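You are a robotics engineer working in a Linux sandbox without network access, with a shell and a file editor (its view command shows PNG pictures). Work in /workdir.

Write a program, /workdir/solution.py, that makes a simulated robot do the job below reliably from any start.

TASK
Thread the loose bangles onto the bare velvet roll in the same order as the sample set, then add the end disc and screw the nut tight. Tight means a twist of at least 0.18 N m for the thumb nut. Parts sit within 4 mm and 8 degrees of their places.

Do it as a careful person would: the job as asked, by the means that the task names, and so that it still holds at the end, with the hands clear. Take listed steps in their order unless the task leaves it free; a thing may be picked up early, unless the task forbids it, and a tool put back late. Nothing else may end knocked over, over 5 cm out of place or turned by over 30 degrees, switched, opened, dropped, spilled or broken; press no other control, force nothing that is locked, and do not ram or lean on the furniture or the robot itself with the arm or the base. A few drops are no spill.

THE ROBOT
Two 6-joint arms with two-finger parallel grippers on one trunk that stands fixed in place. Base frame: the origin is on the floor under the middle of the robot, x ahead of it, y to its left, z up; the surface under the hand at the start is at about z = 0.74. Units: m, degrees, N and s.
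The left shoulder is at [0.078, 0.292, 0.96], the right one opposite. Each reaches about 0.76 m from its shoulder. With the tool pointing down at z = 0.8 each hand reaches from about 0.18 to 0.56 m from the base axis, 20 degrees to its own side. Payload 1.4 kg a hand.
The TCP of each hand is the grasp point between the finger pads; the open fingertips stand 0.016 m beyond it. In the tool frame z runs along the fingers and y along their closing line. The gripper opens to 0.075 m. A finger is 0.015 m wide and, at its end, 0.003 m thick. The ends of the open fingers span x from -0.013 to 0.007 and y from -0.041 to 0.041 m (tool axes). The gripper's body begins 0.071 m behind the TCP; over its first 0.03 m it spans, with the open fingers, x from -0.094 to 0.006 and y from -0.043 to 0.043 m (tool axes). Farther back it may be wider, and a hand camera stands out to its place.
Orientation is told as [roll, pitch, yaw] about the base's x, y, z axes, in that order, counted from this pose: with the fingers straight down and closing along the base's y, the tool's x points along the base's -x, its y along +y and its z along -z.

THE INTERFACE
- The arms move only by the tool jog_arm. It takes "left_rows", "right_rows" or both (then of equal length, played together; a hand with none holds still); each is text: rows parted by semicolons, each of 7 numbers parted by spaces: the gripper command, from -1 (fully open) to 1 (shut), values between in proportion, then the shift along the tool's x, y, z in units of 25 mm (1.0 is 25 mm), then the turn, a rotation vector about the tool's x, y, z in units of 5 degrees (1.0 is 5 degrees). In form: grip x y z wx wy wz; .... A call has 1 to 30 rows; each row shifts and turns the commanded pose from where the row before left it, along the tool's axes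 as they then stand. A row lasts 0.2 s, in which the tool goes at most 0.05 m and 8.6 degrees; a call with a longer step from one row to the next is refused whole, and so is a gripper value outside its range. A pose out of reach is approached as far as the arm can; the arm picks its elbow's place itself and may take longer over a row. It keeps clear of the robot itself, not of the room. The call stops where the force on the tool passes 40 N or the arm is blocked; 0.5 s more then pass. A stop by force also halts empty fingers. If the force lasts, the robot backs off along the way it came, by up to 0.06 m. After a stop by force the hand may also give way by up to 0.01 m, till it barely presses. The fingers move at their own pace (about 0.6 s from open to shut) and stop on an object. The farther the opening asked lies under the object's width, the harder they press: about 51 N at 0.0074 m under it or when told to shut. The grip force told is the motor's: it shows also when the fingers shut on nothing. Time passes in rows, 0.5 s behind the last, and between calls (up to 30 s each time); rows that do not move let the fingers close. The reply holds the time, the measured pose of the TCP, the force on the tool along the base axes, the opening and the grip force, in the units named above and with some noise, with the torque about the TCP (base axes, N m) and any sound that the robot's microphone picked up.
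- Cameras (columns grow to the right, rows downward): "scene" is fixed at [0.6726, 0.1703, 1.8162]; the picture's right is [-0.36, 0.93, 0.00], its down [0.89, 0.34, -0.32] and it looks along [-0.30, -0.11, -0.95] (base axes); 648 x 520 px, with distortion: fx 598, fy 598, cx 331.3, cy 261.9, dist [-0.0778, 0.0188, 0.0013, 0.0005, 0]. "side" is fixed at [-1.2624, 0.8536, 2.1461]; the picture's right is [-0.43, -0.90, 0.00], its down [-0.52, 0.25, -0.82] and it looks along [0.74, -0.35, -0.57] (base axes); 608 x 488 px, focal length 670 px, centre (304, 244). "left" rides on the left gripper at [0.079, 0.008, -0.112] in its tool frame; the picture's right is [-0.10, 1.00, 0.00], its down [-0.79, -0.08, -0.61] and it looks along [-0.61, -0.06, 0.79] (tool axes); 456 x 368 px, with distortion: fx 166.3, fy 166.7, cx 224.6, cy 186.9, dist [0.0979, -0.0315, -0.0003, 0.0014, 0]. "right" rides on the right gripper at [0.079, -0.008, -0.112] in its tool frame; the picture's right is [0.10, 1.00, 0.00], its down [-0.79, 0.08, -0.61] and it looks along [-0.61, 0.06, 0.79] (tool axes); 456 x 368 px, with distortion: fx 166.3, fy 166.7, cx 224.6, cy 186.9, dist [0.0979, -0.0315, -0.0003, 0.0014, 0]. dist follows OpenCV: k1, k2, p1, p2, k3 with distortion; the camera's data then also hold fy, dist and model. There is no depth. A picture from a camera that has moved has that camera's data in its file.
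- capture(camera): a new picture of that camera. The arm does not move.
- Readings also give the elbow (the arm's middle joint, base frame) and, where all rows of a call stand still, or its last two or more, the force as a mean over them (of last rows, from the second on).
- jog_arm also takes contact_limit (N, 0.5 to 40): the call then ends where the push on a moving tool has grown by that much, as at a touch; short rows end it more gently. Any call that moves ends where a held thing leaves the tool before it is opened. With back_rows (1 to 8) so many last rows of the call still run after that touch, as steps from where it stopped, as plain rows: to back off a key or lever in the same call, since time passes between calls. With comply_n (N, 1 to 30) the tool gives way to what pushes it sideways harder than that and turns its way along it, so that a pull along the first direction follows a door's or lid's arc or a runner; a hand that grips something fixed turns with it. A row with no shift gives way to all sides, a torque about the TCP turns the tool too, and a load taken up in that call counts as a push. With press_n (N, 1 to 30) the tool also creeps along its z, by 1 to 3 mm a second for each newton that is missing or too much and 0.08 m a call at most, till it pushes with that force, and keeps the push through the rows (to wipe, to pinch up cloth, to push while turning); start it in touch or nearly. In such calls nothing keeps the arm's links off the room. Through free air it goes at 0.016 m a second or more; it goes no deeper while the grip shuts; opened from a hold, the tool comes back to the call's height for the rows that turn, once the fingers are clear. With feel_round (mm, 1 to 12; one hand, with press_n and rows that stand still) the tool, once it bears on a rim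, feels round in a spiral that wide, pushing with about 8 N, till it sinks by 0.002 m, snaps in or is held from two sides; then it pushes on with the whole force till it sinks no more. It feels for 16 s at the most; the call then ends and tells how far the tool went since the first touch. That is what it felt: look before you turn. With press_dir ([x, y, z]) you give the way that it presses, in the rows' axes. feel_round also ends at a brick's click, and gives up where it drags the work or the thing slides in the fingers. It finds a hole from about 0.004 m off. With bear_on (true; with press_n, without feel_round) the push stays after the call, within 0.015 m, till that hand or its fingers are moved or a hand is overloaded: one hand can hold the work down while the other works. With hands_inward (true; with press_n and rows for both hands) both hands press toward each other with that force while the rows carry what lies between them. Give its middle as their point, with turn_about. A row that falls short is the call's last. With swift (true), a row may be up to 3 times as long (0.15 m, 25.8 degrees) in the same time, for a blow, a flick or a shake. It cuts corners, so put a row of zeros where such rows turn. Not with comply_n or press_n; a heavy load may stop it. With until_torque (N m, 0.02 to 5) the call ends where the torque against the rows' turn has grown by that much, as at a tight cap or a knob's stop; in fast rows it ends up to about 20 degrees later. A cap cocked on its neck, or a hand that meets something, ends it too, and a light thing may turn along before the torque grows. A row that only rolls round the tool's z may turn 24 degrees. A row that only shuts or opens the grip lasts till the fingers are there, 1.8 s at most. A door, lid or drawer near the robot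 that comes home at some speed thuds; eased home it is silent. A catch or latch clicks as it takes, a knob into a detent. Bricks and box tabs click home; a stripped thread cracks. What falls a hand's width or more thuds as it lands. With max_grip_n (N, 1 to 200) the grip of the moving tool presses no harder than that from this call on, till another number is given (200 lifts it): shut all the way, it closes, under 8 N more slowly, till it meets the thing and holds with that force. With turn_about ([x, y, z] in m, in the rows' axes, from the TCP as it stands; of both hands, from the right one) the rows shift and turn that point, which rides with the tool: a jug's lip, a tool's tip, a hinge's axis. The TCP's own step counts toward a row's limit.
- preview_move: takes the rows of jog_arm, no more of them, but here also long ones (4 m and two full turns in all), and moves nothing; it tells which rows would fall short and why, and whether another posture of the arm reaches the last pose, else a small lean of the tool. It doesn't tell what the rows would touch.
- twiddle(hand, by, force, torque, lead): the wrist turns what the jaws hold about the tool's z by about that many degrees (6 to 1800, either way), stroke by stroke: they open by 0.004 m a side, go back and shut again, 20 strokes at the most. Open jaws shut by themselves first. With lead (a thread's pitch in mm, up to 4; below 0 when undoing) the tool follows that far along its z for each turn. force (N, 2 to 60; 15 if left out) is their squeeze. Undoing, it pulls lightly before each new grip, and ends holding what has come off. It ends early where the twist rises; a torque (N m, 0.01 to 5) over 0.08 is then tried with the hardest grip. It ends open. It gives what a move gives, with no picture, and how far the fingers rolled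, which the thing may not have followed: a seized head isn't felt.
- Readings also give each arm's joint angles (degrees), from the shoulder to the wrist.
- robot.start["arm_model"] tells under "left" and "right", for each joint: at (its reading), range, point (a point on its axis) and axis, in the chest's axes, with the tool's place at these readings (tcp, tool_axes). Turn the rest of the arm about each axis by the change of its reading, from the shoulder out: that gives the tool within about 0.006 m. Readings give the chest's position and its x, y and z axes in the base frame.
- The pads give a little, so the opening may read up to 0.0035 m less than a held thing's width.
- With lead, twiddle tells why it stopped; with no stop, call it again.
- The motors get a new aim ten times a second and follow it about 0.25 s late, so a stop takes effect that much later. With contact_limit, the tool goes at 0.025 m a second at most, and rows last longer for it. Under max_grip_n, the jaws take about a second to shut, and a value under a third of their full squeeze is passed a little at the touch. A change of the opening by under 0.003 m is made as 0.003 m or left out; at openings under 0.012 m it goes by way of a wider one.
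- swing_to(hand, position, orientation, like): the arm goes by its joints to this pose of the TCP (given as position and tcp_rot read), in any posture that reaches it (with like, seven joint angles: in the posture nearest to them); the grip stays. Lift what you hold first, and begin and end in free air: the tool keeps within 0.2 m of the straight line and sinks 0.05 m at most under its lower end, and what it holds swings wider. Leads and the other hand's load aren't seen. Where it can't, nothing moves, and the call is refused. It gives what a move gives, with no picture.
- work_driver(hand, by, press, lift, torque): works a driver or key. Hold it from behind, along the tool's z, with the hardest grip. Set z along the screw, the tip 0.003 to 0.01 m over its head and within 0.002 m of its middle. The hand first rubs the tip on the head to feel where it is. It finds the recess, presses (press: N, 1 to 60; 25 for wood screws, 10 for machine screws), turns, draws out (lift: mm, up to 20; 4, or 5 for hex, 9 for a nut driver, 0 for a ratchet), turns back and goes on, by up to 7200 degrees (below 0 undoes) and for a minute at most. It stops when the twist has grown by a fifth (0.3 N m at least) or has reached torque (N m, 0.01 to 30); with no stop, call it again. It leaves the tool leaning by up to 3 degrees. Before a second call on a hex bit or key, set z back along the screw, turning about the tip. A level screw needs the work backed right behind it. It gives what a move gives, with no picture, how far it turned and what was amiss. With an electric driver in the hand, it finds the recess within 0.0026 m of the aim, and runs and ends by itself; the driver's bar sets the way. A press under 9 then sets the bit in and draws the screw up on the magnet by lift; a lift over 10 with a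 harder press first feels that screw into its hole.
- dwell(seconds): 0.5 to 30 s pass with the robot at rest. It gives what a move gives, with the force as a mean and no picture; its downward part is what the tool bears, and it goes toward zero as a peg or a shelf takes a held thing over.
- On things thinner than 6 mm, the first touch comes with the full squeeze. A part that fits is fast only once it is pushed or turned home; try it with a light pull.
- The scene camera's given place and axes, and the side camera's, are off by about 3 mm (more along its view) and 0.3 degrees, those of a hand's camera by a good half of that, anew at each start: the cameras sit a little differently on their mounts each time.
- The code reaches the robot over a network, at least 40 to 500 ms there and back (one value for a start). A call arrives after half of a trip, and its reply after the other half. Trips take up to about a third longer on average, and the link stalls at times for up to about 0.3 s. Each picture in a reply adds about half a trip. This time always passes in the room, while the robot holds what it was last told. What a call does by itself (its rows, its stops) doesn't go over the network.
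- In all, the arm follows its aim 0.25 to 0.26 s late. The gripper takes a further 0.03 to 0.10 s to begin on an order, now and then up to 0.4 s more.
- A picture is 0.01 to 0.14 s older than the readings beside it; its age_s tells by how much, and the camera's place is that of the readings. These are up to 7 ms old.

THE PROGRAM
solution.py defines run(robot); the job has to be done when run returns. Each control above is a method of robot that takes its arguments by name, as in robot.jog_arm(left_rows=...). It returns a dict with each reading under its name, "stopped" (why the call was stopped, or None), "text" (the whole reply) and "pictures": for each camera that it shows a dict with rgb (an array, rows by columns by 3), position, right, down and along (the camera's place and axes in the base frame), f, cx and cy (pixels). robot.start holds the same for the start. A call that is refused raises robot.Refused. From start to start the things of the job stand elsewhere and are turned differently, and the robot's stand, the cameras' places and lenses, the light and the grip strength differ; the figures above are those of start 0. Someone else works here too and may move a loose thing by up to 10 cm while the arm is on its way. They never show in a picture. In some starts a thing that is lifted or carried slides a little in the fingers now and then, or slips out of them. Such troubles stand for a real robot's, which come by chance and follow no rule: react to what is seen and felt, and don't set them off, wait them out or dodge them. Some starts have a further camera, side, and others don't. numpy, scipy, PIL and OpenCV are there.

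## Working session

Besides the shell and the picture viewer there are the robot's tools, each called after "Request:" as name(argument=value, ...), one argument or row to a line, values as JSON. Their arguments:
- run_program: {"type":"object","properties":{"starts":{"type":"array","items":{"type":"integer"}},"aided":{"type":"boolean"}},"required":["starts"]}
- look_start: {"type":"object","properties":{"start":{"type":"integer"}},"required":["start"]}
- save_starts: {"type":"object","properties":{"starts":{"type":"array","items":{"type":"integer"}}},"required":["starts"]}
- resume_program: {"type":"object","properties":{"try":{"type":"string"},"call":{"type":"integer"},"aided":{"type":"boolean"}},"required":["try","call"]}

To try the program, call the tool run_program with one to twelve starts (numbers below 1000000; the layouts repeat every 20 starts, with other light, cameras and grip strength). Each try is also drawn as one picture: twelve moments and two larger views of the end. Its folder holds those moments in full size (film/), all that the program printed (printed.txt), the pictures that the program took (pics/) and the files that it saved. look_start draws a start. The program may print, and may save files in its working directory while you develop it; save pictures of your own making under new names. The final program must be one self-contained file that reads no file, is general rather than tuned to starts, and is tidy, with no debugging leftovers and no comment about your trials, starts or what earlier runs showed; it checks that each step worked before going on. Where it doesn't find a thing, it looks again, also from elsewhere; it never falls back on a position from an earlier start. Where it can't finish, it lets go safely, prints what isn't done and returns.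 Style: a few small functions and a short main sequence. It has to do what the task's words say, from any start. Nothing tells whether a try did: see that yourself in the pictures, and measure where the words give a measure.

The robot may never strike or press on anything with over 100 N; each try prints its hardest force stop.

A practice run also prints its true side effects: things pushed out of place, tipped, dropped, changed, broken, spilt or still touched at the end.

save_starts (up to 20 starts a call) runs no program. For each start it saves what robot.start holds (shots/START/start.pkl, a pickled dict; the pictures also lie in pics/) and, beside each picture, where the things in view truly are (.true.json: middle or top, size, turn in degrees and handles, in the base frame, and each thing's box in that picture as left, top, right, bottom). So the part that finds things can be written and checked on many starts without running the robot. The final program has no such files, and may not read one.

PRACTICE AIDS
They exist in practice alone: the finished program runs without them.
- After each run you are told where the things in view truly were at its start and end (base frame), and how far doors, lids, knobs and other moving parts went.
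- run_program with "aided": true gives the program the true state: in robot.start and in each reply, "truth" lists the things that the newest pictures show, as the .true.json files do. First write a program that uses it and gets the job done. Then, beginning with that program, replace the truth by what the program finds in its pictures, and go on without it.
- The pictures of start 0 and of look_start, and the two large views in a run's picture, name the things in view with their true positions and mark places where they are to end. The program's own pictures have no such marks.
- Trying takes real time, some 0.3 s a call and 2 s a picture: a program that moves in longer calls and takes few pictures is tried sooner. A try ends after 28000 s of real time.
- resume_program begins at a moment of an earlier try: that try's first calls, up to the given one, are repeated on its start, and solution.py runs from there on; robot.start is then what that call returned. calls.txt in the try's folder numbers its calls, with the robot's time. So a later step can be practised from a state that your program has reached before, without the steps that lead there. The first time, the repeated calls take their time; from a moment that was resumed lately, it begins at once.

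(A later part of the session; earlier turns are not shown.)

```bash
cd /workdir && cat src/40*.py src/50*.py
```

```text
# ---------------------------------------------------------------- map and self-calibration

# How far an arm's readings may be off: six joint offsets, two sags, the mount, the camera's place and turn.
DOUBT = np.array([0.5, 1, 1, 3.5, 2, 3.5, 0.5, 0.4] + [0.01] * 3 + [0.002] * 3 + [0.2] * 3)
PLAY = np.array([0.06, 0.06, 0.06, 0.1, 0.1, 0.1])  # degrees of backlash


class Thing:
    """A part or a stand on the map; its place is kept in the world's filter."""

    def __init__(self, world, sight):
        self.world, self.slot = world, len(world.state) + np.arange(3)
        self.votes, self.checked = Counter({sight.kind: 0}), False
        world.state, world.cover = np.append(world.state, sight.centre), np.pad(world.cover, (0, 3))
        self.put(sight.centre)

    @property
    def kind(self):
        return self.votes.most_common(1)[0][0]

    @property
    def place(self):
        return self.world.state[self.slot]

    @property
    def axis(self):
        return unit(self.tilts) if angle(unit(self.tilts), UP) > 5 else UP

    def put(self, place):
        """Forget where it was: it lies about here, on the board or the table."""
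        loose = self.kind in HEIGHT
        cover = self.world.cover
        cover[self.slot] = cover[:, self.slot] = 0
        cover[self.slot, self.slot] = np.square([0.05, 0.05, 0.007 if loose else 0.0005])
        self.world.state[self.slot] = [*place[:2], BOARD + (HEIGHT[self.kind] / 2 - 0.002 if loose else 0)]
        self.tilts = 1e-6 * UP  # weighted sum of the axes seen

    def loosen(self, by):
        """Let the next pictures count for more than the earlier ones."""
        self.world.cover[self.slot, self.slot] += by ** 2
        self.tilts = unit(self.tilts) * 0.1


class World:
    """One Kalman filter for both arms' errors and the places of all things seen."""

    def __init__(self):
        self.state, self.cover = np.zeros(2 * len(DOUBT)), np.diag(np.tile(DOUBT, 2) ** 2)
        self.things, self.stands, self.vacated = [], {}, []
        self.stack, self.parts = (), ()  # the parts on the roll, and all that belong there

    def screens(self):
        return [(stand(*(self.stack if kind == "roll" else FULL)), thing.place, UP) for kind, thing in self.stands.items()]

    def match(self, sights, reach):
        """Pair sights with the things on the map; what is not on it yet is added."""
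        pairs = {}
        for sight in sights:
            def distance(thing):
                return apart(thing.place, sight.centre) * (1 if thing.kind == sight.kind else reach / 0.035)

            thing = min(self.things, key=distance, default=None)
            if thing is None or distance(thing) > reach:
                thing = Thing(self, sight)
                self.things.append(thing)
            pairs.setdefault(thing, sight)
        return pairs

    def take_in(self, arm, view, pairs):
        """Learn from what one picture shows; the nearer a thing, the more its kind and tilt count."""
        points = []
        for thing, sight in pairs.items():
            weight = (sight.quality * 0.3 / np.linalg.norm(sight.centre - view.eye)) ** 3
            thing.votes[sight.kind] += weight
            for height in [0.0, ROLL_TOP] if sight.kind == "roll" else [0.0]:
                points.append((thing, height, view.axes.T @ (sight.centre + height * sight.axis - view.eye)))
            if sight.kind == thing.kind:
                thing.tilts = thing.tilts + weight * sight.axis
        if points:
            self.update(arm, view.q, points)

    def update(self, arm, q, sights):
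        """Take in points seen from joint angles `q`: (thing, height above its place, point in the camera's frame)."""
        state = self.state
        self.cover[arm.slot[:6], arm.slot[:6]] += 0.02 ** 2  # the offsets change a little with the posture
        for _ in range(3):
            trials = state[arm.slot] + np.vstack([0 * DOUBT, np.diag(DOUBT * 1e-3)])
            eyes, axes = arm.camera(q, trials)
            H, miss = np.zeros((len(sights), 3, len(state))), np.zeros((len(sights), 3))
            noise = np.zeros((len(sights), 3, len(sights), 3))
            for i, (thing, height, point) in enumerate(sights):
                expected = apply(axes.transpose(0, 2, 1), state[thing.slot] + height * UP - eyes)
                H[i][:, arm.slot] = (expected[1:] - expected[0]).T / (DOUBT * 1e-3)
                H[i][:, thing.slot], miss[i] = axes[0].T, point - expected[0]
                far, depth = np.linalg.norm(point), dict(nut=0.04, pearl=0.025, ruby=0.02, sample=0.03).get(thing.kind, 0.01)
                own = (0.0003 ** 2 + (0.002 * far) ** 2) * np.eye(3) + depth ** 2 * (1 + (far / 0.25) ** 2) * np.outer(point, point)
                noise[i, :, i] = own * max(1, miss[i] @ np.linalg.solve(own, miss[i]) / 9 if state is not self.state else 1)
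            H, noise = H.reshape(-1, len(state)), noise.reshape(miss.size, -1)
            play = H[:, arm.slot[:6]] * PLAY
            gain = np.linalg.solve(H @ self.cover @ H.T + noise + play @ play.T, H @ self.cover).T
            state = self.state + gain @ (miss.ravel() + H @ (state - self.state))
        self.state, self.cover = state, self.cover - gain @ H @ self.cover
        self.cover = (self.cover + self.cover.T) / 2


# ---------------------------------------------------------------- arms

OPEN = 0.075
TRAVEL = 1.0  # height at which the hands pass over everything
RUN_UP = np.array([1.5, -2.5, -2.5, 3.0, 0, 0])  # degrees; more than the joints' friction holds back


Held = namedtuple("Held", "kind centre lean")  # a part's middle in the tool's frame, and the lean at which it is level


class Setback(Exception):
    """A step did not work, and may be tried again."""


class Arm:
    """One arm. Joint angles are as the motors read them; places and axes are true ones."""

    def __init__(self, robot, side, world):
        self.robot, self.side, self.world = robot, side, world
        self.out = 1 if side == "left" else -1
        self.slot = np.arange(len(DOUBT)) + len(DOUBT) * (side == "right")
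        self.chain = Chain(robot.start["arm_model"][side], np.array(robot.start["chest position"]))
        self.read(robot.start)
        (p, R), (eye, axes) = self.chain.pose(self.q), camera_pose(robot.start["pictures"][side])
        self.mount = R.T @ (eye - p), R.T @ axes
        self.aim, self.gap = self.q, OPEN
        self.lag, self.settled = np.array([0.001, -0.0015, -0.006]), 0  # outward, sideways and up
        self.held = None
        self.other, self.parked = None, False

    def read(self, reply):
        self.reply = {key[len(self.side) + 1:]: value for key, value in reply.items() if key.startswith(self.side)}
        roll, pitch, yaw = self.reply["tcp_rot"]
        self.q = self.chain.angles(np.array(self.reply["position"]), tool_axes(yaw, -pitch, roll))

    def offsets(self, q, errors):
        reach = (apart(self.chain.pose(q)[0], self.chain.shoulder) - 0.35) / 0.15
        return errors[..., :6] + errors[..., 6:8] @ np.eye(6)[1:3] * reach[..., None]

    def true(self, q, errors=None):
        errors = self.world.state[self.slot] if errors is None else errors
        p, R = self.chain.pose(q + self.offsets(q, errors))
        return p + errors[..., 8:11], R

    def camera(self, q, errors=None):
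        errors = self.world.state[self.slot] if errors is None else errors
        p, R = self.true(q, errors)
        return p + apply(R, self.mount[0] + errors[..., 11:14]), R @ self.mount[1] @ turn(errors[..., 14:17])

    def angles(self, p, R):
        errors = self.world.state[self.slot]
        q = self.chain.angles(p - errors[8:11], R)
        return q - self.offsets(np.nan_to_num(q) - errors[:6], errors)

    def picture(self):
        return dict(self.robot.capture(camera=self.side)["pictures"][self.side], gap=self.reply["finger_gap"])

    def look(self):
        return View(self.picture(), self)

    def send(self, aims, **options):
        """Run through joint aims, in rows short enough for jog_arm; returns why it stopped, if it did."""
        aims = np.vstack([self.aim, aims]).clip(self.chain.low + 0.2, self.chain.high - 0.2)
        if np.isnan(aims).any():
            raise Setback("a pose is out of reach")
        counts = (abs(np.diff(aims, axis=0)) @ [1.5, 1.3, 1.2, 1, 1, 1] / 8.2).astype(int) + 1
        aims = np.vstack([self.aim] + [np.linspace(a, b, n + 1)[1:] for a, b, n in zip(aims, aims[1:], counts)])
        p, R = self.chain.pose(aims[:31])
        back = R[:-1].transpose(0, 2, 1)
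        rows = np.column_stack([np.full(len(back), 1 - 2 * self.gap / OPEN), apply(back, np.diff(p, axis=0)) / 0.025,
                                Rotation.from_matrix(back @ R[1:]).as_rotvec(degrees=True) / 5])
        text = ";".join(" ".join(f"{value:.5f}" for value in row) for row in rows)
        reply = self.robot.jog_arm(**{self.side + "_rows": text}, **options)
        self.read(reply)
        stopped, done = reply["stopped"], len(rows)
        if not stopped and "out of reach" in reply["text"]:  # the robot has cut its aim short; tell it where the arm is
            stopped = "it would meet the robot or leave its reach"
            with contextlib.suppress(self.robot.Refused):
                self.robot.swing_to(hand=self.side, position=self.reply["position"], orientation=self.reply["tcp_rot"])
        self.aim = self.q if stopped else aims[done]
        if stopped and "left the tool" in stopped:  # a light grip is also told as lost; the next picture settles it
            stopped, done = None, np.linalg.norm(aims[:done] - self.q, axis=1).argmin()
        return stopped or (self.send(aims[done + 1:], **options) if done + 1 < len(aims) else None)

    def follow(self, aims):
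        stopped = self.send(aims)
        if stopped:
            raise Setback(f"the {self.side} arm stopped: {stopped}")

    def settle(self, p, R, within=1.0):
        """Come down onto a pose with a run-up in each joint, so that friction leaves about the same lag as last time."""
        facing = turn(UP, heading(p - self.chain.shoulder))
        for _ in range(6):
            self.follow(self.angles(p + facing @ self.lag, R) + np.array([1, 1, 0.6, 0.3, 0.1, 0, 0])[:, None] * RUN_UP)
            here, axes = self.true(self.q)
            miss = p + R @ GRIP - here - axes @ GRIP
            self.settled += 1
            self.lag = (self.lag + miss @ facing * max(0.3, 0.8 / self.settled ** 0.5)).clip(-0.02, 0.02)
            dbg('settle', self, miss)
            if np.linalg.norm(miss * [1, 1, 0.15]) < within:
                break

    def sink(self, depth):
        """Go on straight down from a settled pose; returns how far the hand went."""
        p, R = self.true(self.q)
        self.follow(self.aim - self.angles(p, R) + self.angles(p - np.linspace(0, depth, 7)[1:, None] * UP, R))
        return p[2] - self.true(self.q)[0][2]

    def slide(self, by):
        """Shift the hand along a straight line."""
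        p, R = self.true(self.q)
        self.follow(self.angles(p + np.linspace(0, 1, 5)[1:, None] * by, R))

    def grip(self, *gaps):
        """The fingers overshoot a long step, so a gentle grip is made in several."""
        for self.gap in gaps:
            self.send([self.aim] * 2)

    def column(self, p, R):
        """Joint angles from a pose straight up to the height of travel, leaning outward as far as the reach needs."""
        rise = np.maximum(TRAVEL - p[..., 2], 0)[..., None, None] * np.linspace(0, 1, 7)[:, None]
        tips = turn(np.cross(unit((p - self.chain.shoulder) * [1, 1, 0]), UP)[..., None, :], np.arange(0, 60, 2.5))
        q = self.angles(p[..., None, None, :] + rise[..., None] * UP, (tips @ R[..., None, :, :])[..., None, :, :, :])
        least = np.argmax(self.chain.margin(q) > 2, axis=-1)
        return np.take_along_axis(q, least[..., None, None], axis=-2)[..., 0, :]

    def visit(self, p, R, alone=True):
        """Up, across and down to a pose; as a rule once the other arm is out of the way."""
        if alone and not self.other.parked:
            self.other.park()
        self.parked, self.settled = False, 0
        here, axes = self.true(self.q)
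        near = np.linalg.norm(p - here) < 0.02 and Rotation.from_matrix(axes.T @ R).magnitude() < 0.3
        self.follow([self.angles(p, R)] if near else np.vstack([self.column(here, axes), self.column(p, R)[::-1]]))

    def park(self):
        rest = self.column(np.array([0.2, 0.52 * self.out, TRAVEL + 0.01]), tool_axes(30 * self.out, 0))
        self.follow(np.vstack([self.column(*self.true(self.q)), rest[-1]]))
        self.parked = True


# ---------------------------------------------------------------- planning

GRIP = np.array([0.001, 0, 0.012])  # the point of the tool that goes onto a part's axis
TIPS = np.array([[0.007, 0, 0.016], [-0.009, 0, 0.016]])  # the corners of the fingers' ends
FINGER = [(-0.009, 0.0395, 0.012, 0.004), (0.003, 0.0395, 0.012, 0.004), (-0.02, 0.044, -0.01, 0.009), (0, 0.044, -0.01, 0.008),
          (-0.04, 0.046, -0.03, 0.01), (-0.005, 0.046, -0.035, 0.012), (-0.075, 0.05, -0.06, 0.016),
          (-0.04, 0.05, -0.06, 0.016), (-0.005, 0.05, -0.06, 0.016), (-0.07, 0.02, -0.098, 0.028), (-0.02, 0.02, -0.098, 0.028)]
HAND = np.array([(x, side * y, z, r) for x, y, z, r in FINGER for side in (1, -1)]
                + [(0.04, 0, -0.12, 0.025), (0.085, 0, -0.12, 0.022), (-0.044, 0, -0.166, 0.045)])  # balls that fill the hand
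HOVER = 0.04
STEP = 12  # degrees of the nut's turn between two readings of the twist
YAWS, LEANS = np.arange(-100.0, 101, 10), np.append(np.arange(-20.0, 36, 4), np.arange(36, 70, 6))


def hand_balls(arm, q, errors=None):
    """Centres and radii of balls that fill the hand, the wrist and the forearm at joint angles `q`."""
    q = np.nan_to_num(q)
    p, R = arm.true(q, errors)
    wrist = p + apply(R, arm.chain.wrist)
    elbow, end, read = arm.chain.joints(q)
    links = [wrist + apply(R @ turn(UP, -q[..., 5]), -0.055 * X)] + [wrist - read + end + (elbow - end) * t for t in (0, 0.25, 0.5)]
    centres = [p[..., None, :] + HAND[:, :3] @ np.swapaxes(R, -1, -2), np.stack(links, -2)]
    return np.concatenate(centres, axis=-2), np.append(HAND[:, 3], [0.04, 0.036, 0.032, 0.032])


def beside(points, place, radius, top):
    """Distance from an upright cylinder."""
    return np.maximum(apart(points, place) - radius, points[..., 2] - top)


def from_robot(arm, points):
    """Distance from the robot's platform and from the arm's own base."""
    return np.minimum(np.linalg.norm((abs(points) - PLATFORM).clip(0), axis=-1), beside(points, arm.chain.shoulder, 0.06, 1.02))


def from_stands(world, points, skip):
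    """Distance from the roll, the sample set and its card."""
    gaps = [beside(points, thing.place, 0.056, BOARD + BASE_TOP) + 0.008 for thing in world.stands.values()]
    gaps += [beside(points, thing.place, 0.031, BOARD + 0.193) for thing in world.stands.values() if thing is not skip]
    gaps += [beside(points, world.stands["sample"].place + [-0.062, y, 0], 0.012, BOARD + 0.045) + 0.008 for y in (-0.025, 0, 0.025)]
    return np.min(gaps, axis=0)


def clearance(arm, q, skip=None):
    """Room round the hand at joint angles `q`: to what is fixed or tall, and to the loose parts.

    The robot keeps clear of itself by its readings, so the hand needs room where it is read to be, too.
    """
    (balls, radii), read = hand_balls(arm, q), hand_balls(arm, q, 0 * DOUBT)[0]
    fixed = [from_robot(arm, balls), from_robot(arm, read) - 0.007, from_stands(arm.world, balls, skip),
             balls[..., 2] - BOARD + (radii < 0.02)]
    loose = [beside(balls, thing.place, SHAPES[thing.kind].corner[:, 0].max(), thing.place[2] + 0.015)
             for thing in arm.world.things if thing is not skip]
    return [(np.min(gaps + [balls[..., 0] * 0 + 1], axis=0) - radii).min(-1) for gaps in (fixed, loose)]


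def merit(arm, p, R, skip=None, rise=HOVER):
    """How good these poses are, to be reached from straight above; far below zero where they will not do."""
    q = np.concatenate([arm.angles(p, R)[..., None, :], arm.column(p + rise * UP, R)], axis=-2)
    margin = np.minimum(arm.chain.margin(q[..., 0, :]), arm.chain.margin(arm.angles(p + rise * UP, R)))
    fixed, loose = (gaps.min(-1) for gaps in clearance(arm, q, skip))
    value = np.minimum(margin, 12) / 12 + np.minimum(fixed, 0.025) * 100 + np.minimum(loose, 0.008) * 200 - abs(q[..., 0, 5]) / 150
    return value - 100 * ((margin < 2.5) | (arm.chain.margin(q).min(-1) < 1) | (fixed < 0.002))


def hidden(arm, p, R, centre, skip):
    """The share of a part that the platform or a stand hides from the camera of a hand hovering over it."""
    eye, rim = (p + HOVER * UP + apply(R, arm.mount[0]))[..., None, None, :], centre + 0.028 * circle(6)[:, None]
    rays = rim + (eye - rim) * np.linspace(0.15, 0.9, 10)[:, None]
    return (np.minimum(from_robot(arm, rays), from_stands(arm.world, rays, skip)) < 0.001).any(-1).mean(-1)


def holding(kind, centre, axis, R):
    """Where the tool stands when it holds a part, with the fingertips just off the ground."""
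    slope = abs(R[..., 2, 1]) * 0.01
    up = dict(ruby=0.004, nut=0.002).get(kind, -0.0005) + slope - HEIGHT[kind] / 2 - (axis @ R @ (TIPS - GRIP).T).min(-1)
    return centre - apply(R, GRIP) + up[..., None] * axis


def grasps(arm, kind, centre, axis=UP, skip=None, rise=HOVER):
    """For each lean, the best orientation in which to hold a part at this place, and its merit.

    The fingers close level; above all on a bangle that hangs on the roll, which would else be pressed against it.
    """
    R = frame(axis) @ tool_axes(heading(centre - arm.chain.shoulder) + YAWS, LEANS[:, None])
    p = holding(kind, centre, axis, R)
    value = merit(arm, p, R, skip, rise) - 6 * hidden(arm, p, R, centre, skip) - (20 if centre[2] > BOARD + 0.1 else 2) * abs(R[..., 2, 1])
    return R[np.arange(len(R)), value.argmax(1)], value.max(1)


def plan_pick(arms, kind, centre, axis=UP, skip=None):
    """Merit, arm and orientation for taking a part; if at all possible such that this hand can put it on the roll."""
    options = []
    for arm in arms:
        roll = arm.world.stands["roll"]
        R, here = grasps(arm, kind, centre, axis, skip)
        there = grasps(arm, kind, roll.place + (STUD_TOP - 0.04 * (kind in BANGLES)) * UP, UP, roll, 0.05)[1]
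        value = here + np.where((there > -50) & (abs(LEANS - 16) <= 16), there, -20) - abs(LEANS - 16) / 20 - (LEANS - 32).clip(0) / 4
        options.append((value.max(), arm, R[value.argmax()]))
    return max(options, key=lambda option: option[0])


def plan_carry(arm, centre, lean, skip=None, rise=HOVER):
    """Merit and yaw for holding the part in the hand at this place."""
    yaws = heading(centre - arm.chain.shoulder) + YAWS
    R = tool_axes(yaws, lean)
    p = centre - apply(R, arm.held.centre)
    value = merit(arm, p, R, skip, rise) - 6 * hidden(arm, p, R, centre, skip)
    return value.max(), yaws[value.argmax()]


def plan_watch(arm, p, R):
    """Merit and pose for the other hand, to see the top of the roll across this hand's line of sight."""
    other, top = arm.other, arm.world.stands["roll"].place + ROLL_TOP * UP
    axes = tool_axes(heading(top - other.chain.shoulder) + YAWS, 28.0)
    backs = np.arange(0.12, 0.26, 0.02)[:, None]
    places = top + 0.07 * UP - backs[..., None] * unit(axes[..., 2] * [1, 1, 0])
    axes = np.broadcast_to(axes, (*places.shape, 3))
    mine, radii = hand_balls(arm, arm.angles(p + np.array([0, 0.03, 0.06])[:, None] * UP, R))
    theirs = hand_balls(other, other.angles(places, axes))[0][..., None, None, :]
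    gap = (np.linalg.norm(theirs - mine, axis=-1) - radii - radii[:, None, None]).min((-1, -2, -3))
    across = abs(unit(axes[..., 2] * [1, 1, 0]) @ R[:, 1])
    value = merit(other, places, axes, rise=0) + 6 * across - 15 * backs - 100 * ((gap < 0.035) | (across < 0.6))
    best = np.unravel_index(value.argmax(), value.shape)
    return value[best], places[best], axes[best]


def plan_strokes(arms, nut):
    """Arm and orientations, in clockwise steps, of a wide stroke round the nut."""
    options = []
    for arm in arms:
        for lean in LEANS[abs(LEANS - 16) <= 16]:
            R = tool_axes(heading(nut - arm.chain.shoulder) + np.arange(96, -97, -STEP), lean)
            value = merit(arm, holding("nut", nut, UP, R), R, arm.world.stands["roll"], 0.01)
            options += [(count + value[first:first + count].min() - lean / 8, arm, R[first:first + count])
                        for count in range(4, 11) for first in range(len(R) - count + 1)]
    return max(options, key=lambda option: option[0])
```

```bash
cd /workdir && cat src/60*.py
```

```text
# ---------------------------------------------------------------- finding things

TOUR = [(0.27, 0.42, 10), (0.45, 0.42, 75), (0.40, 0.42, -40), (0.47, 0.25, -80),
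        (0.36, 0.24, 35), (0.27, 0.20, -10), (0.44, 0.08, -95), (0.27, 0.04, -15)]


def tour(arms, shift):
    """Pictures from all over the table; `shift` gives other points of view."""
    shots = []
    for arm in sorted(arms, key=lambda arm: arm.parked):
        for x, y, yaw in TOUR:
            place = np.array([x + 0.02 * shift, arm.out * (y + 0.05 * shift), TRAVEL])
            arm.visit(place, tool_axes(arm.out * (yaw + 12 * shift), 0))
            shots.append((arm, arm.picture()))
    return shots


def calibrate(world, shots):
    """Learn the arms' errors from the coloured bangles, which show plainly even in a wrongly placed picture."""
    for arm, picture in shots:
        view = View(picture, arm)
        sights = [sight for sight in loose_parts(view, ["green"]) if sight.kind in HUES and sight.quality > 0.68]
        world.take_in(arm, view, world.match(sights, 0.1))
    world.things.clear()


def map_stands(world, shots):
    for kind in {"roll", "sample"} - set(world.stands):
        seen = []
        for arm, picture in shots:
            view = View(picture, arm)
            view.screens = []
            sights = [recognise_stand(view, kind, guess) for guess in stand_guesses(view)]
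            seen += [(sight, arm, view) for sight in sights if sight.quality > 0.45]
        if seen:
            support = [sum(b.quality - 0.4 for b, _, _ in seen if apart(a.centre, b.centre) < 0.015) + a.quality for a, _, _ in seen]
            sight, arm, view = seen[np.argmax(support)]
            world.stands[kind] = Thing(world, sight)
            world.take_in(arm, view, {world.stands[kind]: sight})


def map_parts(world, shots):
    world.things.clear()
    for arm, picture in shots:
        view = View(picture, arm)
        world.take_in(arm, view, world.match(loose_parts(view), 0.05))


def survey(arms):
    """Learn the arms' errors, and put the stands and the loose parts on the map."""
    world = arms[0].world
    for shift in (0, 1, -1):
        shots = tour(arms, shift)
        calibrate(world, shots)
        map_stands(world, shots)
        if len(world.stands) == 2:
            return map_parts(world, shots)
    raise Setback("the roll or the sample set is not in sight")


def side_views(arms, thing):
    """Poses from which a stand shows from the side, the best first."""
    options = []
    for arm in arms:
        R = tool_axes(heading(thing.place - arm.chain.shoulder) + YAWS, 32.0)
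        p = thing.place + 0.14 * UP - 0.085 * unit(R[..., 2] * [1, 1, 0])
        options += [(value, arm, *pose) for value, *pose in zip(merit(arm, p, R), p, R) if value > -50]
    return [option[1:] for option in sorted(options, key=lambda option: -option[0])]


def find_stand(view, kind):
    """A stand as it shows in this picture; if it has been moved, the map is put right."""
    world = view.world
    thing = world.stands[kind]
    view.screens = [screen for screen in view.screens if apart(screen[1], thing.place) > 0 or screen[1][2] > BOARD + 0.05]
    sight = recognise_stand(view, kind, thing.place, world.stack, sway=1)
    if sight.quality < 0.5:
        others = [recognise_stand(view, kind, guess, world.stack) for guess in stand_guesses(view) if apart(guess, thing.place) < 0.12]
        sight = max([sight] + others, key=lambda sight: sight.quality)
    if sight.quality < 0.4:
        raise Setback(f"the {kind} does not show")
    if apart(sight.centre, thing.place) > 0.005:
        thing.put(sight.centre)
    return sight


def side_looks(arms, kind, watcher=None):
    """A stand as it shows from one side after another; a hand that is watching it looks first."""
    poses = side_views(arms, arms[0].world.stands[kind])
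    for arm, *pose in [(watcher,)] * bool(watcher) + [poses[i] for i in (0, 4, 8, 2, 6, 1) if i < len(poses)]:
        if pose:
            arm.visit(*pose)
        view = arm.look()
        with contextlib.suppress(Setback):
            yield view, find_stand(view, kind)


def read_sample(arms):
    """The order of the sample set, once two readings agree."""
    seen = []
    for view, sample in side_looks(arms, "sample"):
        order = read_stack(view, sample.centre, sample.axis)
        dbg('read', view, sample, order)
        if order and order in seen:
            return order
        seen.append(order)
    raise Setback("the sample set cannot be read")


# ---------------------------------------------------------------- taking and carrying parts

SQUEEZE = dict(disc=(0.063, 0.054), nut=(0.034, 0.023))


def inspect(arm, thing, R):
    """Hover over a part and look at it and its neighbours; what is not there is taken off the map."""
    world = arm.world
    arm.visit(holding(thing.kind, thing.place, thing.axis, R) + HOVER * UP, R)
    view = arm.look()
    pairs = world.match(loose_parts(view, known=[recognise_tilted(view, thing.kind, thing.place)]), 0.05)
    for other, sight in pairs.items():
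        if apart(other.place, sight.centre) > 0.01:
            other.put(sight.centre)
    thing.loosen(0.003)
    world.take_in(arm, view, pairs)
    thing.checked = thing in pairs
    dbg('inspect', view, pairs.get(thing), thing)
    if not thing.checked:
        world.things.remove(thing)
    return thing.checked and pairs[thing].kind == thing.kind


def candidates(world, kind):
    """Parts taken to be of this kind; else those of which the map has more than the set needs."""
    surplus = Counter(thing.kind for thing in world.things) + Counter(world.stack) - Counter(world.parts)
    return ([thing for thing in world.things if thing.kind == kind]
            or [thing for thing in world.things if surplus[thing.kind] and not thing.checked])


def find_part(arms, kind):
    """A part of this kind, seen from close by; where none is found, the table is searched from other places."""
    world = arms[0].world
    for shift in (1, -1, 0, None):
        for _ in range(8):
            plans = [(*plan_pick(arms, thing.kind, thing.place, thing.axis, thing), thing) for thing in candidates(world, kind)]
            plans = [plan for plan in plans if plan[0] > -50]
            if not plans:
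                break
            _, arm, R, thing = max(plans, key=lambda plan: plan[0] + 10 * min(plan[3].votes[kind], 0.3))
            if inspect(arm, thing, R) and thing.kind == kind:
                return thing
        if shift is not None:
            map_parts(world, tour(arms, shift))
    raise Setback(f"no {kind} part is found within reach")


def pick(arms, thing):
    """Take a part from outside with a light grip, and lift it; returns the arm that holds it."""
    world, kind = thing.world, thing.kind
    value, arm, R = plan_pick(arms, kind, thing.place, thing.axis, thing)
    if value < -50:
        raise Setback(f"the {kind} part is out of reach")
    tilt = frame(thing.axis).T @ R
    arm.visit(holding(kind, thing.place, thing.axis, R) + HOVER * UP, R)
    for rise in (0.022, 0.006, 0):
        R = frame(thing.axis) @ tilt
        arm.settle(holding(kind, thing.place, thing.axis, R) + rise * thing.axis, R)
        view = arm.look()
        sight = Sight(kind, *fit(view, SHAPES[kind], thing.place, thing.axis, slack=0.005, sway=1 if kind == "nut" else 5))
        dbg('track', view, sight, thing)
        if sight.quality < 0.4 or apart(sight.centre, thing.place) > 0.008:
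            raise Setback(f"the {kind} part is not where it was")
        thing.loosen(0.001)
        world.take_in(arm, view, {thing: sight})
    dbg('grip', arm, thing)
    p, R = view.tool
    arm.held = Held(kind, R.T @ (thing.place - p) * [1, 0, 1], np.degrees(np.arcsin(-R[:, 0] @ thing.axis)))
    arm.grip(*SQUEEZE.get(kind, (0.0655, 0.0618, 0.0582)))
    world.things.remove(thing)
    world.vacated.append(thing.place)
    arm.slide(HOVER * UP)
    see_held(arm, arm.look())
    return arm


def held_part(arm, shift=0.0, tip=0.0):
    """Shape, middle and axis of the part in the hand; a bangle gives in the grip."""
    (p, R), (kind, centre, lean) = arm.true(arm.q), arm.held
    shape = SHAPES[kind].squeezed(R[:, 1], min(1, arm.reply["finger_gap"] / 0.062) if kind in BANGLES else 1)
    return shape, p + R @ (centre + shift), R @ tool_axes(0, lean + tip)[2]


def see_held(arm, view):
    """Measure how the part sits in the fingers; returns its middle."""
    (p, R), kind = arm.true(arm.q), arm.held.kind
    fits = [fit(view, *held_part(arm), slack=0.003, sway=0.5 if kind == "nut" else 3)]
    if fits[0][2] < 0.5:
        fits += [fit(view, *held_part(arm, shift, tip), slack=0.005) for shift in (0.004 * X, -0.004 * X, 0.004 * UP) for tip in (-15, 0, 15)]
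    middle, axis, quality = max(fits, key=lambda found: found[2])
    dbg('held', view, Sight(kind, middle, axis, quality), arm)
    if quality < 0.35:
        raise Setback(f"the {kind} part is not in the fingers")
    arm.held = Held(kind, R.T @ (middle - p), np.degrees(np.arcsin(-R[:, 0] @ axis)))
    return middle


def let_go(arm):
    arm.grip(OPEN)
    arm.held = None
    arm.slide(0.03 * UP)


def free_spots(world):
    """Clear places on the board, between the roll and the parts that lie on it; nearest to the robot's middle first."""
    roll = world.stands["roll"].place
    ends = [thing.place for thing in world.things + [world.stands["sample"]]] + world.vacated
    spots = np.array([roll + (end - roll) * share for end in ends for share in np.linspace(0.3, 1, 8)])
    room = np.min([apart(spots, thing.place) - (0.08 if thing.kind in HEIGHT else 0.12)
                   for thing in world.things + list(world.stands.values())], axis=0)
    spots = spots[room > 0] * [1, 1, 0] + BOARD * UP
    return spots[np.argsort(apart(spots, np.array([0.33, 0, 0])))]


def set_down(arm):
    """Lay the part in the hand on a clear place from which it can go onto the roll."""
    world, kind = arm.world, arm.held.kind
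    for spot in free_spots(world) + HEIGHT[kind] / 2 * UP:
        value, yaw = plan_carry(arm, spot)
        if value > -50 and plan_pick([arm, arm.other], kind, spot)[0] > -5:
            R = tool_axes(yaw, arm.held.lean)
            p = spot - R @ arm.held.centre
            arm.visit(p + HOVER * UP, R)
            see_held(arm, arm.look())
            for rise in (0.015, 0.004, 0):
                arm.settle(p + rise * UP, R)
            world.things.append(Thing(world, Sight(kind, spot, UP, 0)))
            world.things[-1].votes[kind] = 1
            return let_go(arm)
    raise Setback(f"there is no clear place for the {kind} part")


# ---------------------------------------------------------------- putting parts on the roll

def roll_top(view, last):
    """The roll itself, without the loosely seated parts on it; where its top is hidden, it keeps its last lean."""
    world = view.world
    last, sway = (last, 0.2) if last else (find_stand(view, "roll"), 1)
    view.screens = [screen for screen in view.screens if screen[1][2] > BOARD + 0.05 or apart(screen[1], last.centre) > 0.05]
    if world.stack:
        high = sum(HEIGHT[kind] for kind in world.stack) + 0.011 * ("disc" in world.stack)
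        view.screens.append((tube(8, 33, high * 1000), last.centre + (BASE_TOP + high / 2) * last.axis, last.axis))
    return Sight("roll", *fit(view, stand(), last.centre, last.axis, slack=0.003, sway=sway, plain=False))


def offsets(arm):
    """Again and again: where the part in the hand is from the top of the roll, and whether both hands see it.

    A camera is sure only across its line of sight, so the two hands' cameras are taken together.
    """
    own = other = None
    while True:
        view, across = arm.look(), arm.other.look()
        middle = see_held(arm, view)
        view.screens.append(held_part(arm))
        own = roll_top(view, own)
        (p, R), screens = arm.true(arm.q), across.screens
        tips = [p + R @ [-0.003, side * (view.gap / 2 + 0.003), 0.016] for side in (1, -1)]
        across.screens = screens + [held_part(arm)] + [(FINGER_SHAPE, tip, -R[:, 2]) for tip in tips]
        other = roll_top(across, other)
        tops = [roll.centre + ROLL_TOP * roll.axis for roll in (own, other)]
        across.screens = screens + [(FINGER_SHAPE, tip + tops[1] - tops[0], -R[:, 2]) for tip in tips]
        shape, _, axis = held_part(arm)
        beside, _, quality = fit(across, shape, middle + tops[1] - tops[0], axis, slack=0.004, sway=2)
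        weights = []
        for eye, top in zip((view.eye, across.eye), tops):
            ray = unit(top - eye)
            level = unit(np.cross(ray, UP))
            weights.append(np.outer(level, level) + 0.03 * (np.eye(3) - 0.9 * np.outer(ray, ray)))
        sure = min(own.quality, other.quality, quality) > 0.3
        miss = middle - tops[0]
        if sure:
            miss = np.linalg.solve(sum(weights), weights[0] @ miss + weights[1] @ (beside - tops[1]))
        dbg('lower', view, own, miss, middle - tops[0], across, other, beside, quality, arm)
        if own.quality < 0.3:
            raise Setback(f"the roll does not show under the {arm.held.kind} part")
        yield miss, sure


def centre_over(arm, yaw, height, within):
    """Bring the part in the hand onto the roll's axis, at this height over its top, with the other hand watching."""
    R = tool_axes(yaw, arm.held.lean)
    p = arm.world.stands["roll"].place + (ROLL_TOP + height) * UP - R @ arm.held.centre
    value, *pose = plan_watch(arm, p, R)
    dbg('watch', value, yaw, heading(pose[1][:, 2]), apart(pose[0], p))
    if value < -50:
        raise Setback("the other hand cannot watch the roll")
    arm.visit(p + HOVER * UP, R)
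    arm.other.visit(*pose, alone=False)
    for step, (miss, sure) in zip(range(10), offsets(arm)):
        if (sure or step > 4) and np.hypot(*(miss - SHIFT)[:2]) < within * (1 + step / 10) and abs(miss[2] - height) < 0.003:
            return
        (here, axes), R = arm.true(arm.q), tool_axes(yaw, arm.held.lean)
        goal = here + (axes - R) @ arm.held.centre - miss + height * UP + SHIFT
        if step:
            arm.settle(goal, R, 0.0005)
        else:
            arm.settle(goal + 0.008 * UP, R, 0.002)
    raise Setback(f"the {arm.held.kind} part cannot be centred over the roll")


def fetch(arms, kind, height):
    """Get a part into a hand that can bring it to this height on the roll; returns that arm and its yaw there."""
    roll = arms[0].world.stands["roll"]
    for _ in range(3):
        arm = pick(arms, find_part(arms, kind))
        value, yaw = plan_carry(arm, roll.place + height * UP, roll, 0.06)
        if value > -50:
            return arm, yaw
        set_down(arm)
    raise Setback(f"no hand can bring the {kind} part to the roll")


def put_bangle(arms, kind):
    """Hold a bangle over the roll's bevel and let it slide down; returns the hand that watches."""
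    height = HEIGHT[kind] / 2 - 0.0035
    arm, yaw = fetch(arms, kind, ROLL_TOP + height)
    centre_over(arm, yaw, height, 0.0006)
    let_go(arm)
    return arm.other


def poke(arms, roll, caught):
    """Push the high side of a caught bangle down with a fingertip."""
    value, arm, p, R = plan_poke(arms, roll, caught)
    dbg('poke', value, arm.side, heading(R[:, 1]), heading(-caught.axis))
    if value < -50:
        raise Setback(f"the {caught.kind} bangle is caught out of reach")
    arm.visit(p + HOVER * UP, R)
    arm.settle(p + 0.01 * UP, R)
    own = find_stand(arm.look(), "roll")
    arm.settle(p + (own.centre + 0.15 * own.axis - roll.centre - 0.15 * roll.axis) * [1, 1, 0], R, 0.0008)
    dbg('sunk', arm.sink(0.022))
    arm.slide(0.05 * UP)


def bangle_is_on(arms, kind, watcher):
    """Has the bangle come down onto the stack? If it hangs on the roll, it is helped down."""
    below, misses = sum(HEIGHT[part] for part in arms[0].world.stack), 0
    for view, roll in side_looks(arms, "roll", watcher):
        order = read_stack(view, roll.centre, roll.axis)
        caught = caught_bangle(view, roll, kind, BASE_TOP + below + HEIGHT[kind] / 2)
        dbg('check', view, roll, order, caught, kind)
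        if caught:
            poke(arms, roll, caught)
        elif sum(HEIGHT[part] for part in order) > below + HEIGHT[kind] - 0.005:
            return True
        elif (misses := misses + 1) == 2:
            break
    return False


def put_disc(arms, kind):
    """Lower the disc over the stud onto the roll; returns the hand that watches."""
    arm, yaw = fetch(arms, kind, ROLL_TOP + HEIGHT[kind] / 2)
    for _ in range(3):
        centre_over(arm, yaw, STUD_TOP - ROLL_TOP + HEIGHT[kind] / 2 + 0.004, 0.0006)
        sunk = arm.sink(0.024)
        dbg('sunk', sunk)
        if sunk > 0.014:
            let_go(arm)
            return arm.other
    raise Setback("the disc does not go over the stud")


def put_nut(arms, kind):
    """Set the nut on the stud and give it its first turn; returns the hand that watches."""
    arm, yaw = fetch(arms, kind, STUD_TOP + HEIGHT[kind] / 2)
    centre_over(arm, yaw, STUD_TOP - ROLL_TOP + HEIGHT[kind] / 2 + 0.003, 0.0005)
    arm.other.park()
    dbg('sunk', arm.sink(0.012))
    (p, R), pivot = arm.true(arm.aim), held_part(arm)[1]
    turns = turn(UP, -np.arange(6, 91, 6))
    aims = arm.angles(pivot + apply(turns, p - pivot), turns @ R)
    aims = aims[np.cumprod(arm.chain.margin(aims) > 1) > 0]
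    dbg('first', len(aims) * 6)
    arm.follow(aims)
    dbg('nut', arm)
    arm.slide(0 * UP)
    let_go(arm)
    dbg('nut', arm)


def cap_is_on(arms, kind, watcher):
    """Does the disc or the nut sit level on the roll's axis?"""
    height = ROLL_TOP + 0.0055 if kind == "disc" else STUD_TOP + 0.008
    for _, (view, roll) in zip(range(3), side_looks(arms, "roll", watcher)):
        view.screens = []
        seat = roll.centre + height * roll.axis
        sight = Sight(kind, *fit(view, SHAPES[kind], seat, roll.axis, slack=0.003, sway=2))
        dbg('cap', view, roll, sight, seat)
        if sight.quality > 0.45 and np.linalg.norm(sight.centre - seat) < 0.005:
            return True
    return False


def free_hands(arms):
    """After a setback: lay down what a hand still holds, and open it."""
    for arm in arms:
        if arm.held:
            with contextlib.suppress(Setback):
                set_down(arm)
        arm.grip(OPEN)
        arm.held = None


def add(arms, kind):
    """Put one part on the roll, and see that it is there."""
    put, is_on = dict(disc=(put_disc, cap_is_on), nut=(put_nut, cap_is_on)).get(kind, (put_bangle, bangle_is_on))
    for _ in range(6):
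        try:
            watcher = put(arms, kind)
        except Setback as reason:
            print(f"{reason}; trying again")
            watcher = free_hands(arms)
        if is_on(arms, kind, watcher):
            arms[0].world.stack += (kind,)
            return
    raise Setback(f"the {kind} part does not get onto the roll")


# ---------------------------------------------------------------- screwing the nut tight

def tighten(arms):
    """Turn the nut stroke by stroke, pressing the roll onto the board, till the twist has risen well above its free run."""
    world = arms[0].world
    nut = world.stands["roll"].place + (STUD_TOP + 0.004) * UP
    value, arm, axes = plan_strokes(arms, nut)
    dbg('strokes', value, arm.side, len(axes), np.degrees(np.arcsin(-axes[0, 2, 0])))
    if value < -50:
        raise Setback("the nut is out of reach")
    press = 0.11 * apart(nut, arm.chain.shoulder) ** 2 * UP
    lags, free = np.zeros((len(axes), 3)), []
    arm.grip(0.05)
    arm.visit(holding("nut", nut, UP, axes[0]) + HOVER * UP, axes[0])
    for stroke in range(int(12 * 360 / STEP / (len(axes) - 1))):
        view = arm.look()
        roll = find_stand(view, "roll")
        nut += (roll.centre + (STUD_TOP + 0.004) * roll.axis - nut) * (0.5 if stroke else 1)
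        dbg('stroke', view, roll, nut)
        places = holding("nut", nut, UP, axes)
        arm.settle(places[0], axes[0], 0.0015)
        lift = (arm.true(arm.aim)[0][2] - places[0, 2]) * UP
        arm.grip(0.034, 0.023)
        twists = []
        for i, (p, R) in enumerate(zip(places, axes)):
            arm.follow([arm.angles(p + lags[i] + lift - press, R)])
            here, tool = arm.true(arm.q)
            miss = (p + R @ GRIP - here - tool @ GRIP) * [1, 1, 0]
            lags[i] = (lags[i] + 0.4 * miss).clip(-0.008, 0.008)
            twists.append(arm.reply["torque"][2])
            rise = twists[-1] - np.median([run[i] for run in free[-5:]]) if len(free) > 2 else 0
            dbg('twist', arm, i, miss, rise)
            if rise > 0.24:
                break
        dbg('nut', arm)
        arm.follow([arm.angles(p + lags[i] + 0.002 * UP, R)])
        arm.grip(0.05)
        if rise > 0.24:
            return let_go(arm)
        free.append(twists)
        arm.follow(arm.angles(places + 0.004 * UP, axes)[::-1])
    raise Setback("the nut does not come tight")


# ---------------------------------------------------------------- the job

def start_up(arms):
    """Lift both hands away from whatever stands before them, and park them."""
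    for arm in arms:
        if arm.true(arm.q)[0][2] < TRAVEL - 0.01:
            arm.slide([-0.025, 0, 0.03])
        arm.park()


def run(robot):
    world = World()
    arms = [Arm(robot, side, world) for side in ("left", "right")]
    arms[0].other, arms[1].other = arms[::-1]
    try:
        start_up(arms)
        survey(arms)
        world.parts = read_sample(arms) + ("disc", "nut")
        for kind in world.parts:
            dbg('=====', kind)
            add(arms, kind)
        tighten(arms)
        print("The set is threaded and the nut is tight.")
    except (Setback, robot.Refused) as reason:
        print(f"Not finished: {reason}. On the roll: {', '.join(world.stack) or 'nothing'}; the nut is not tight.")
        free_hands(arms)
    for arm in arms:
        arm.park()
```

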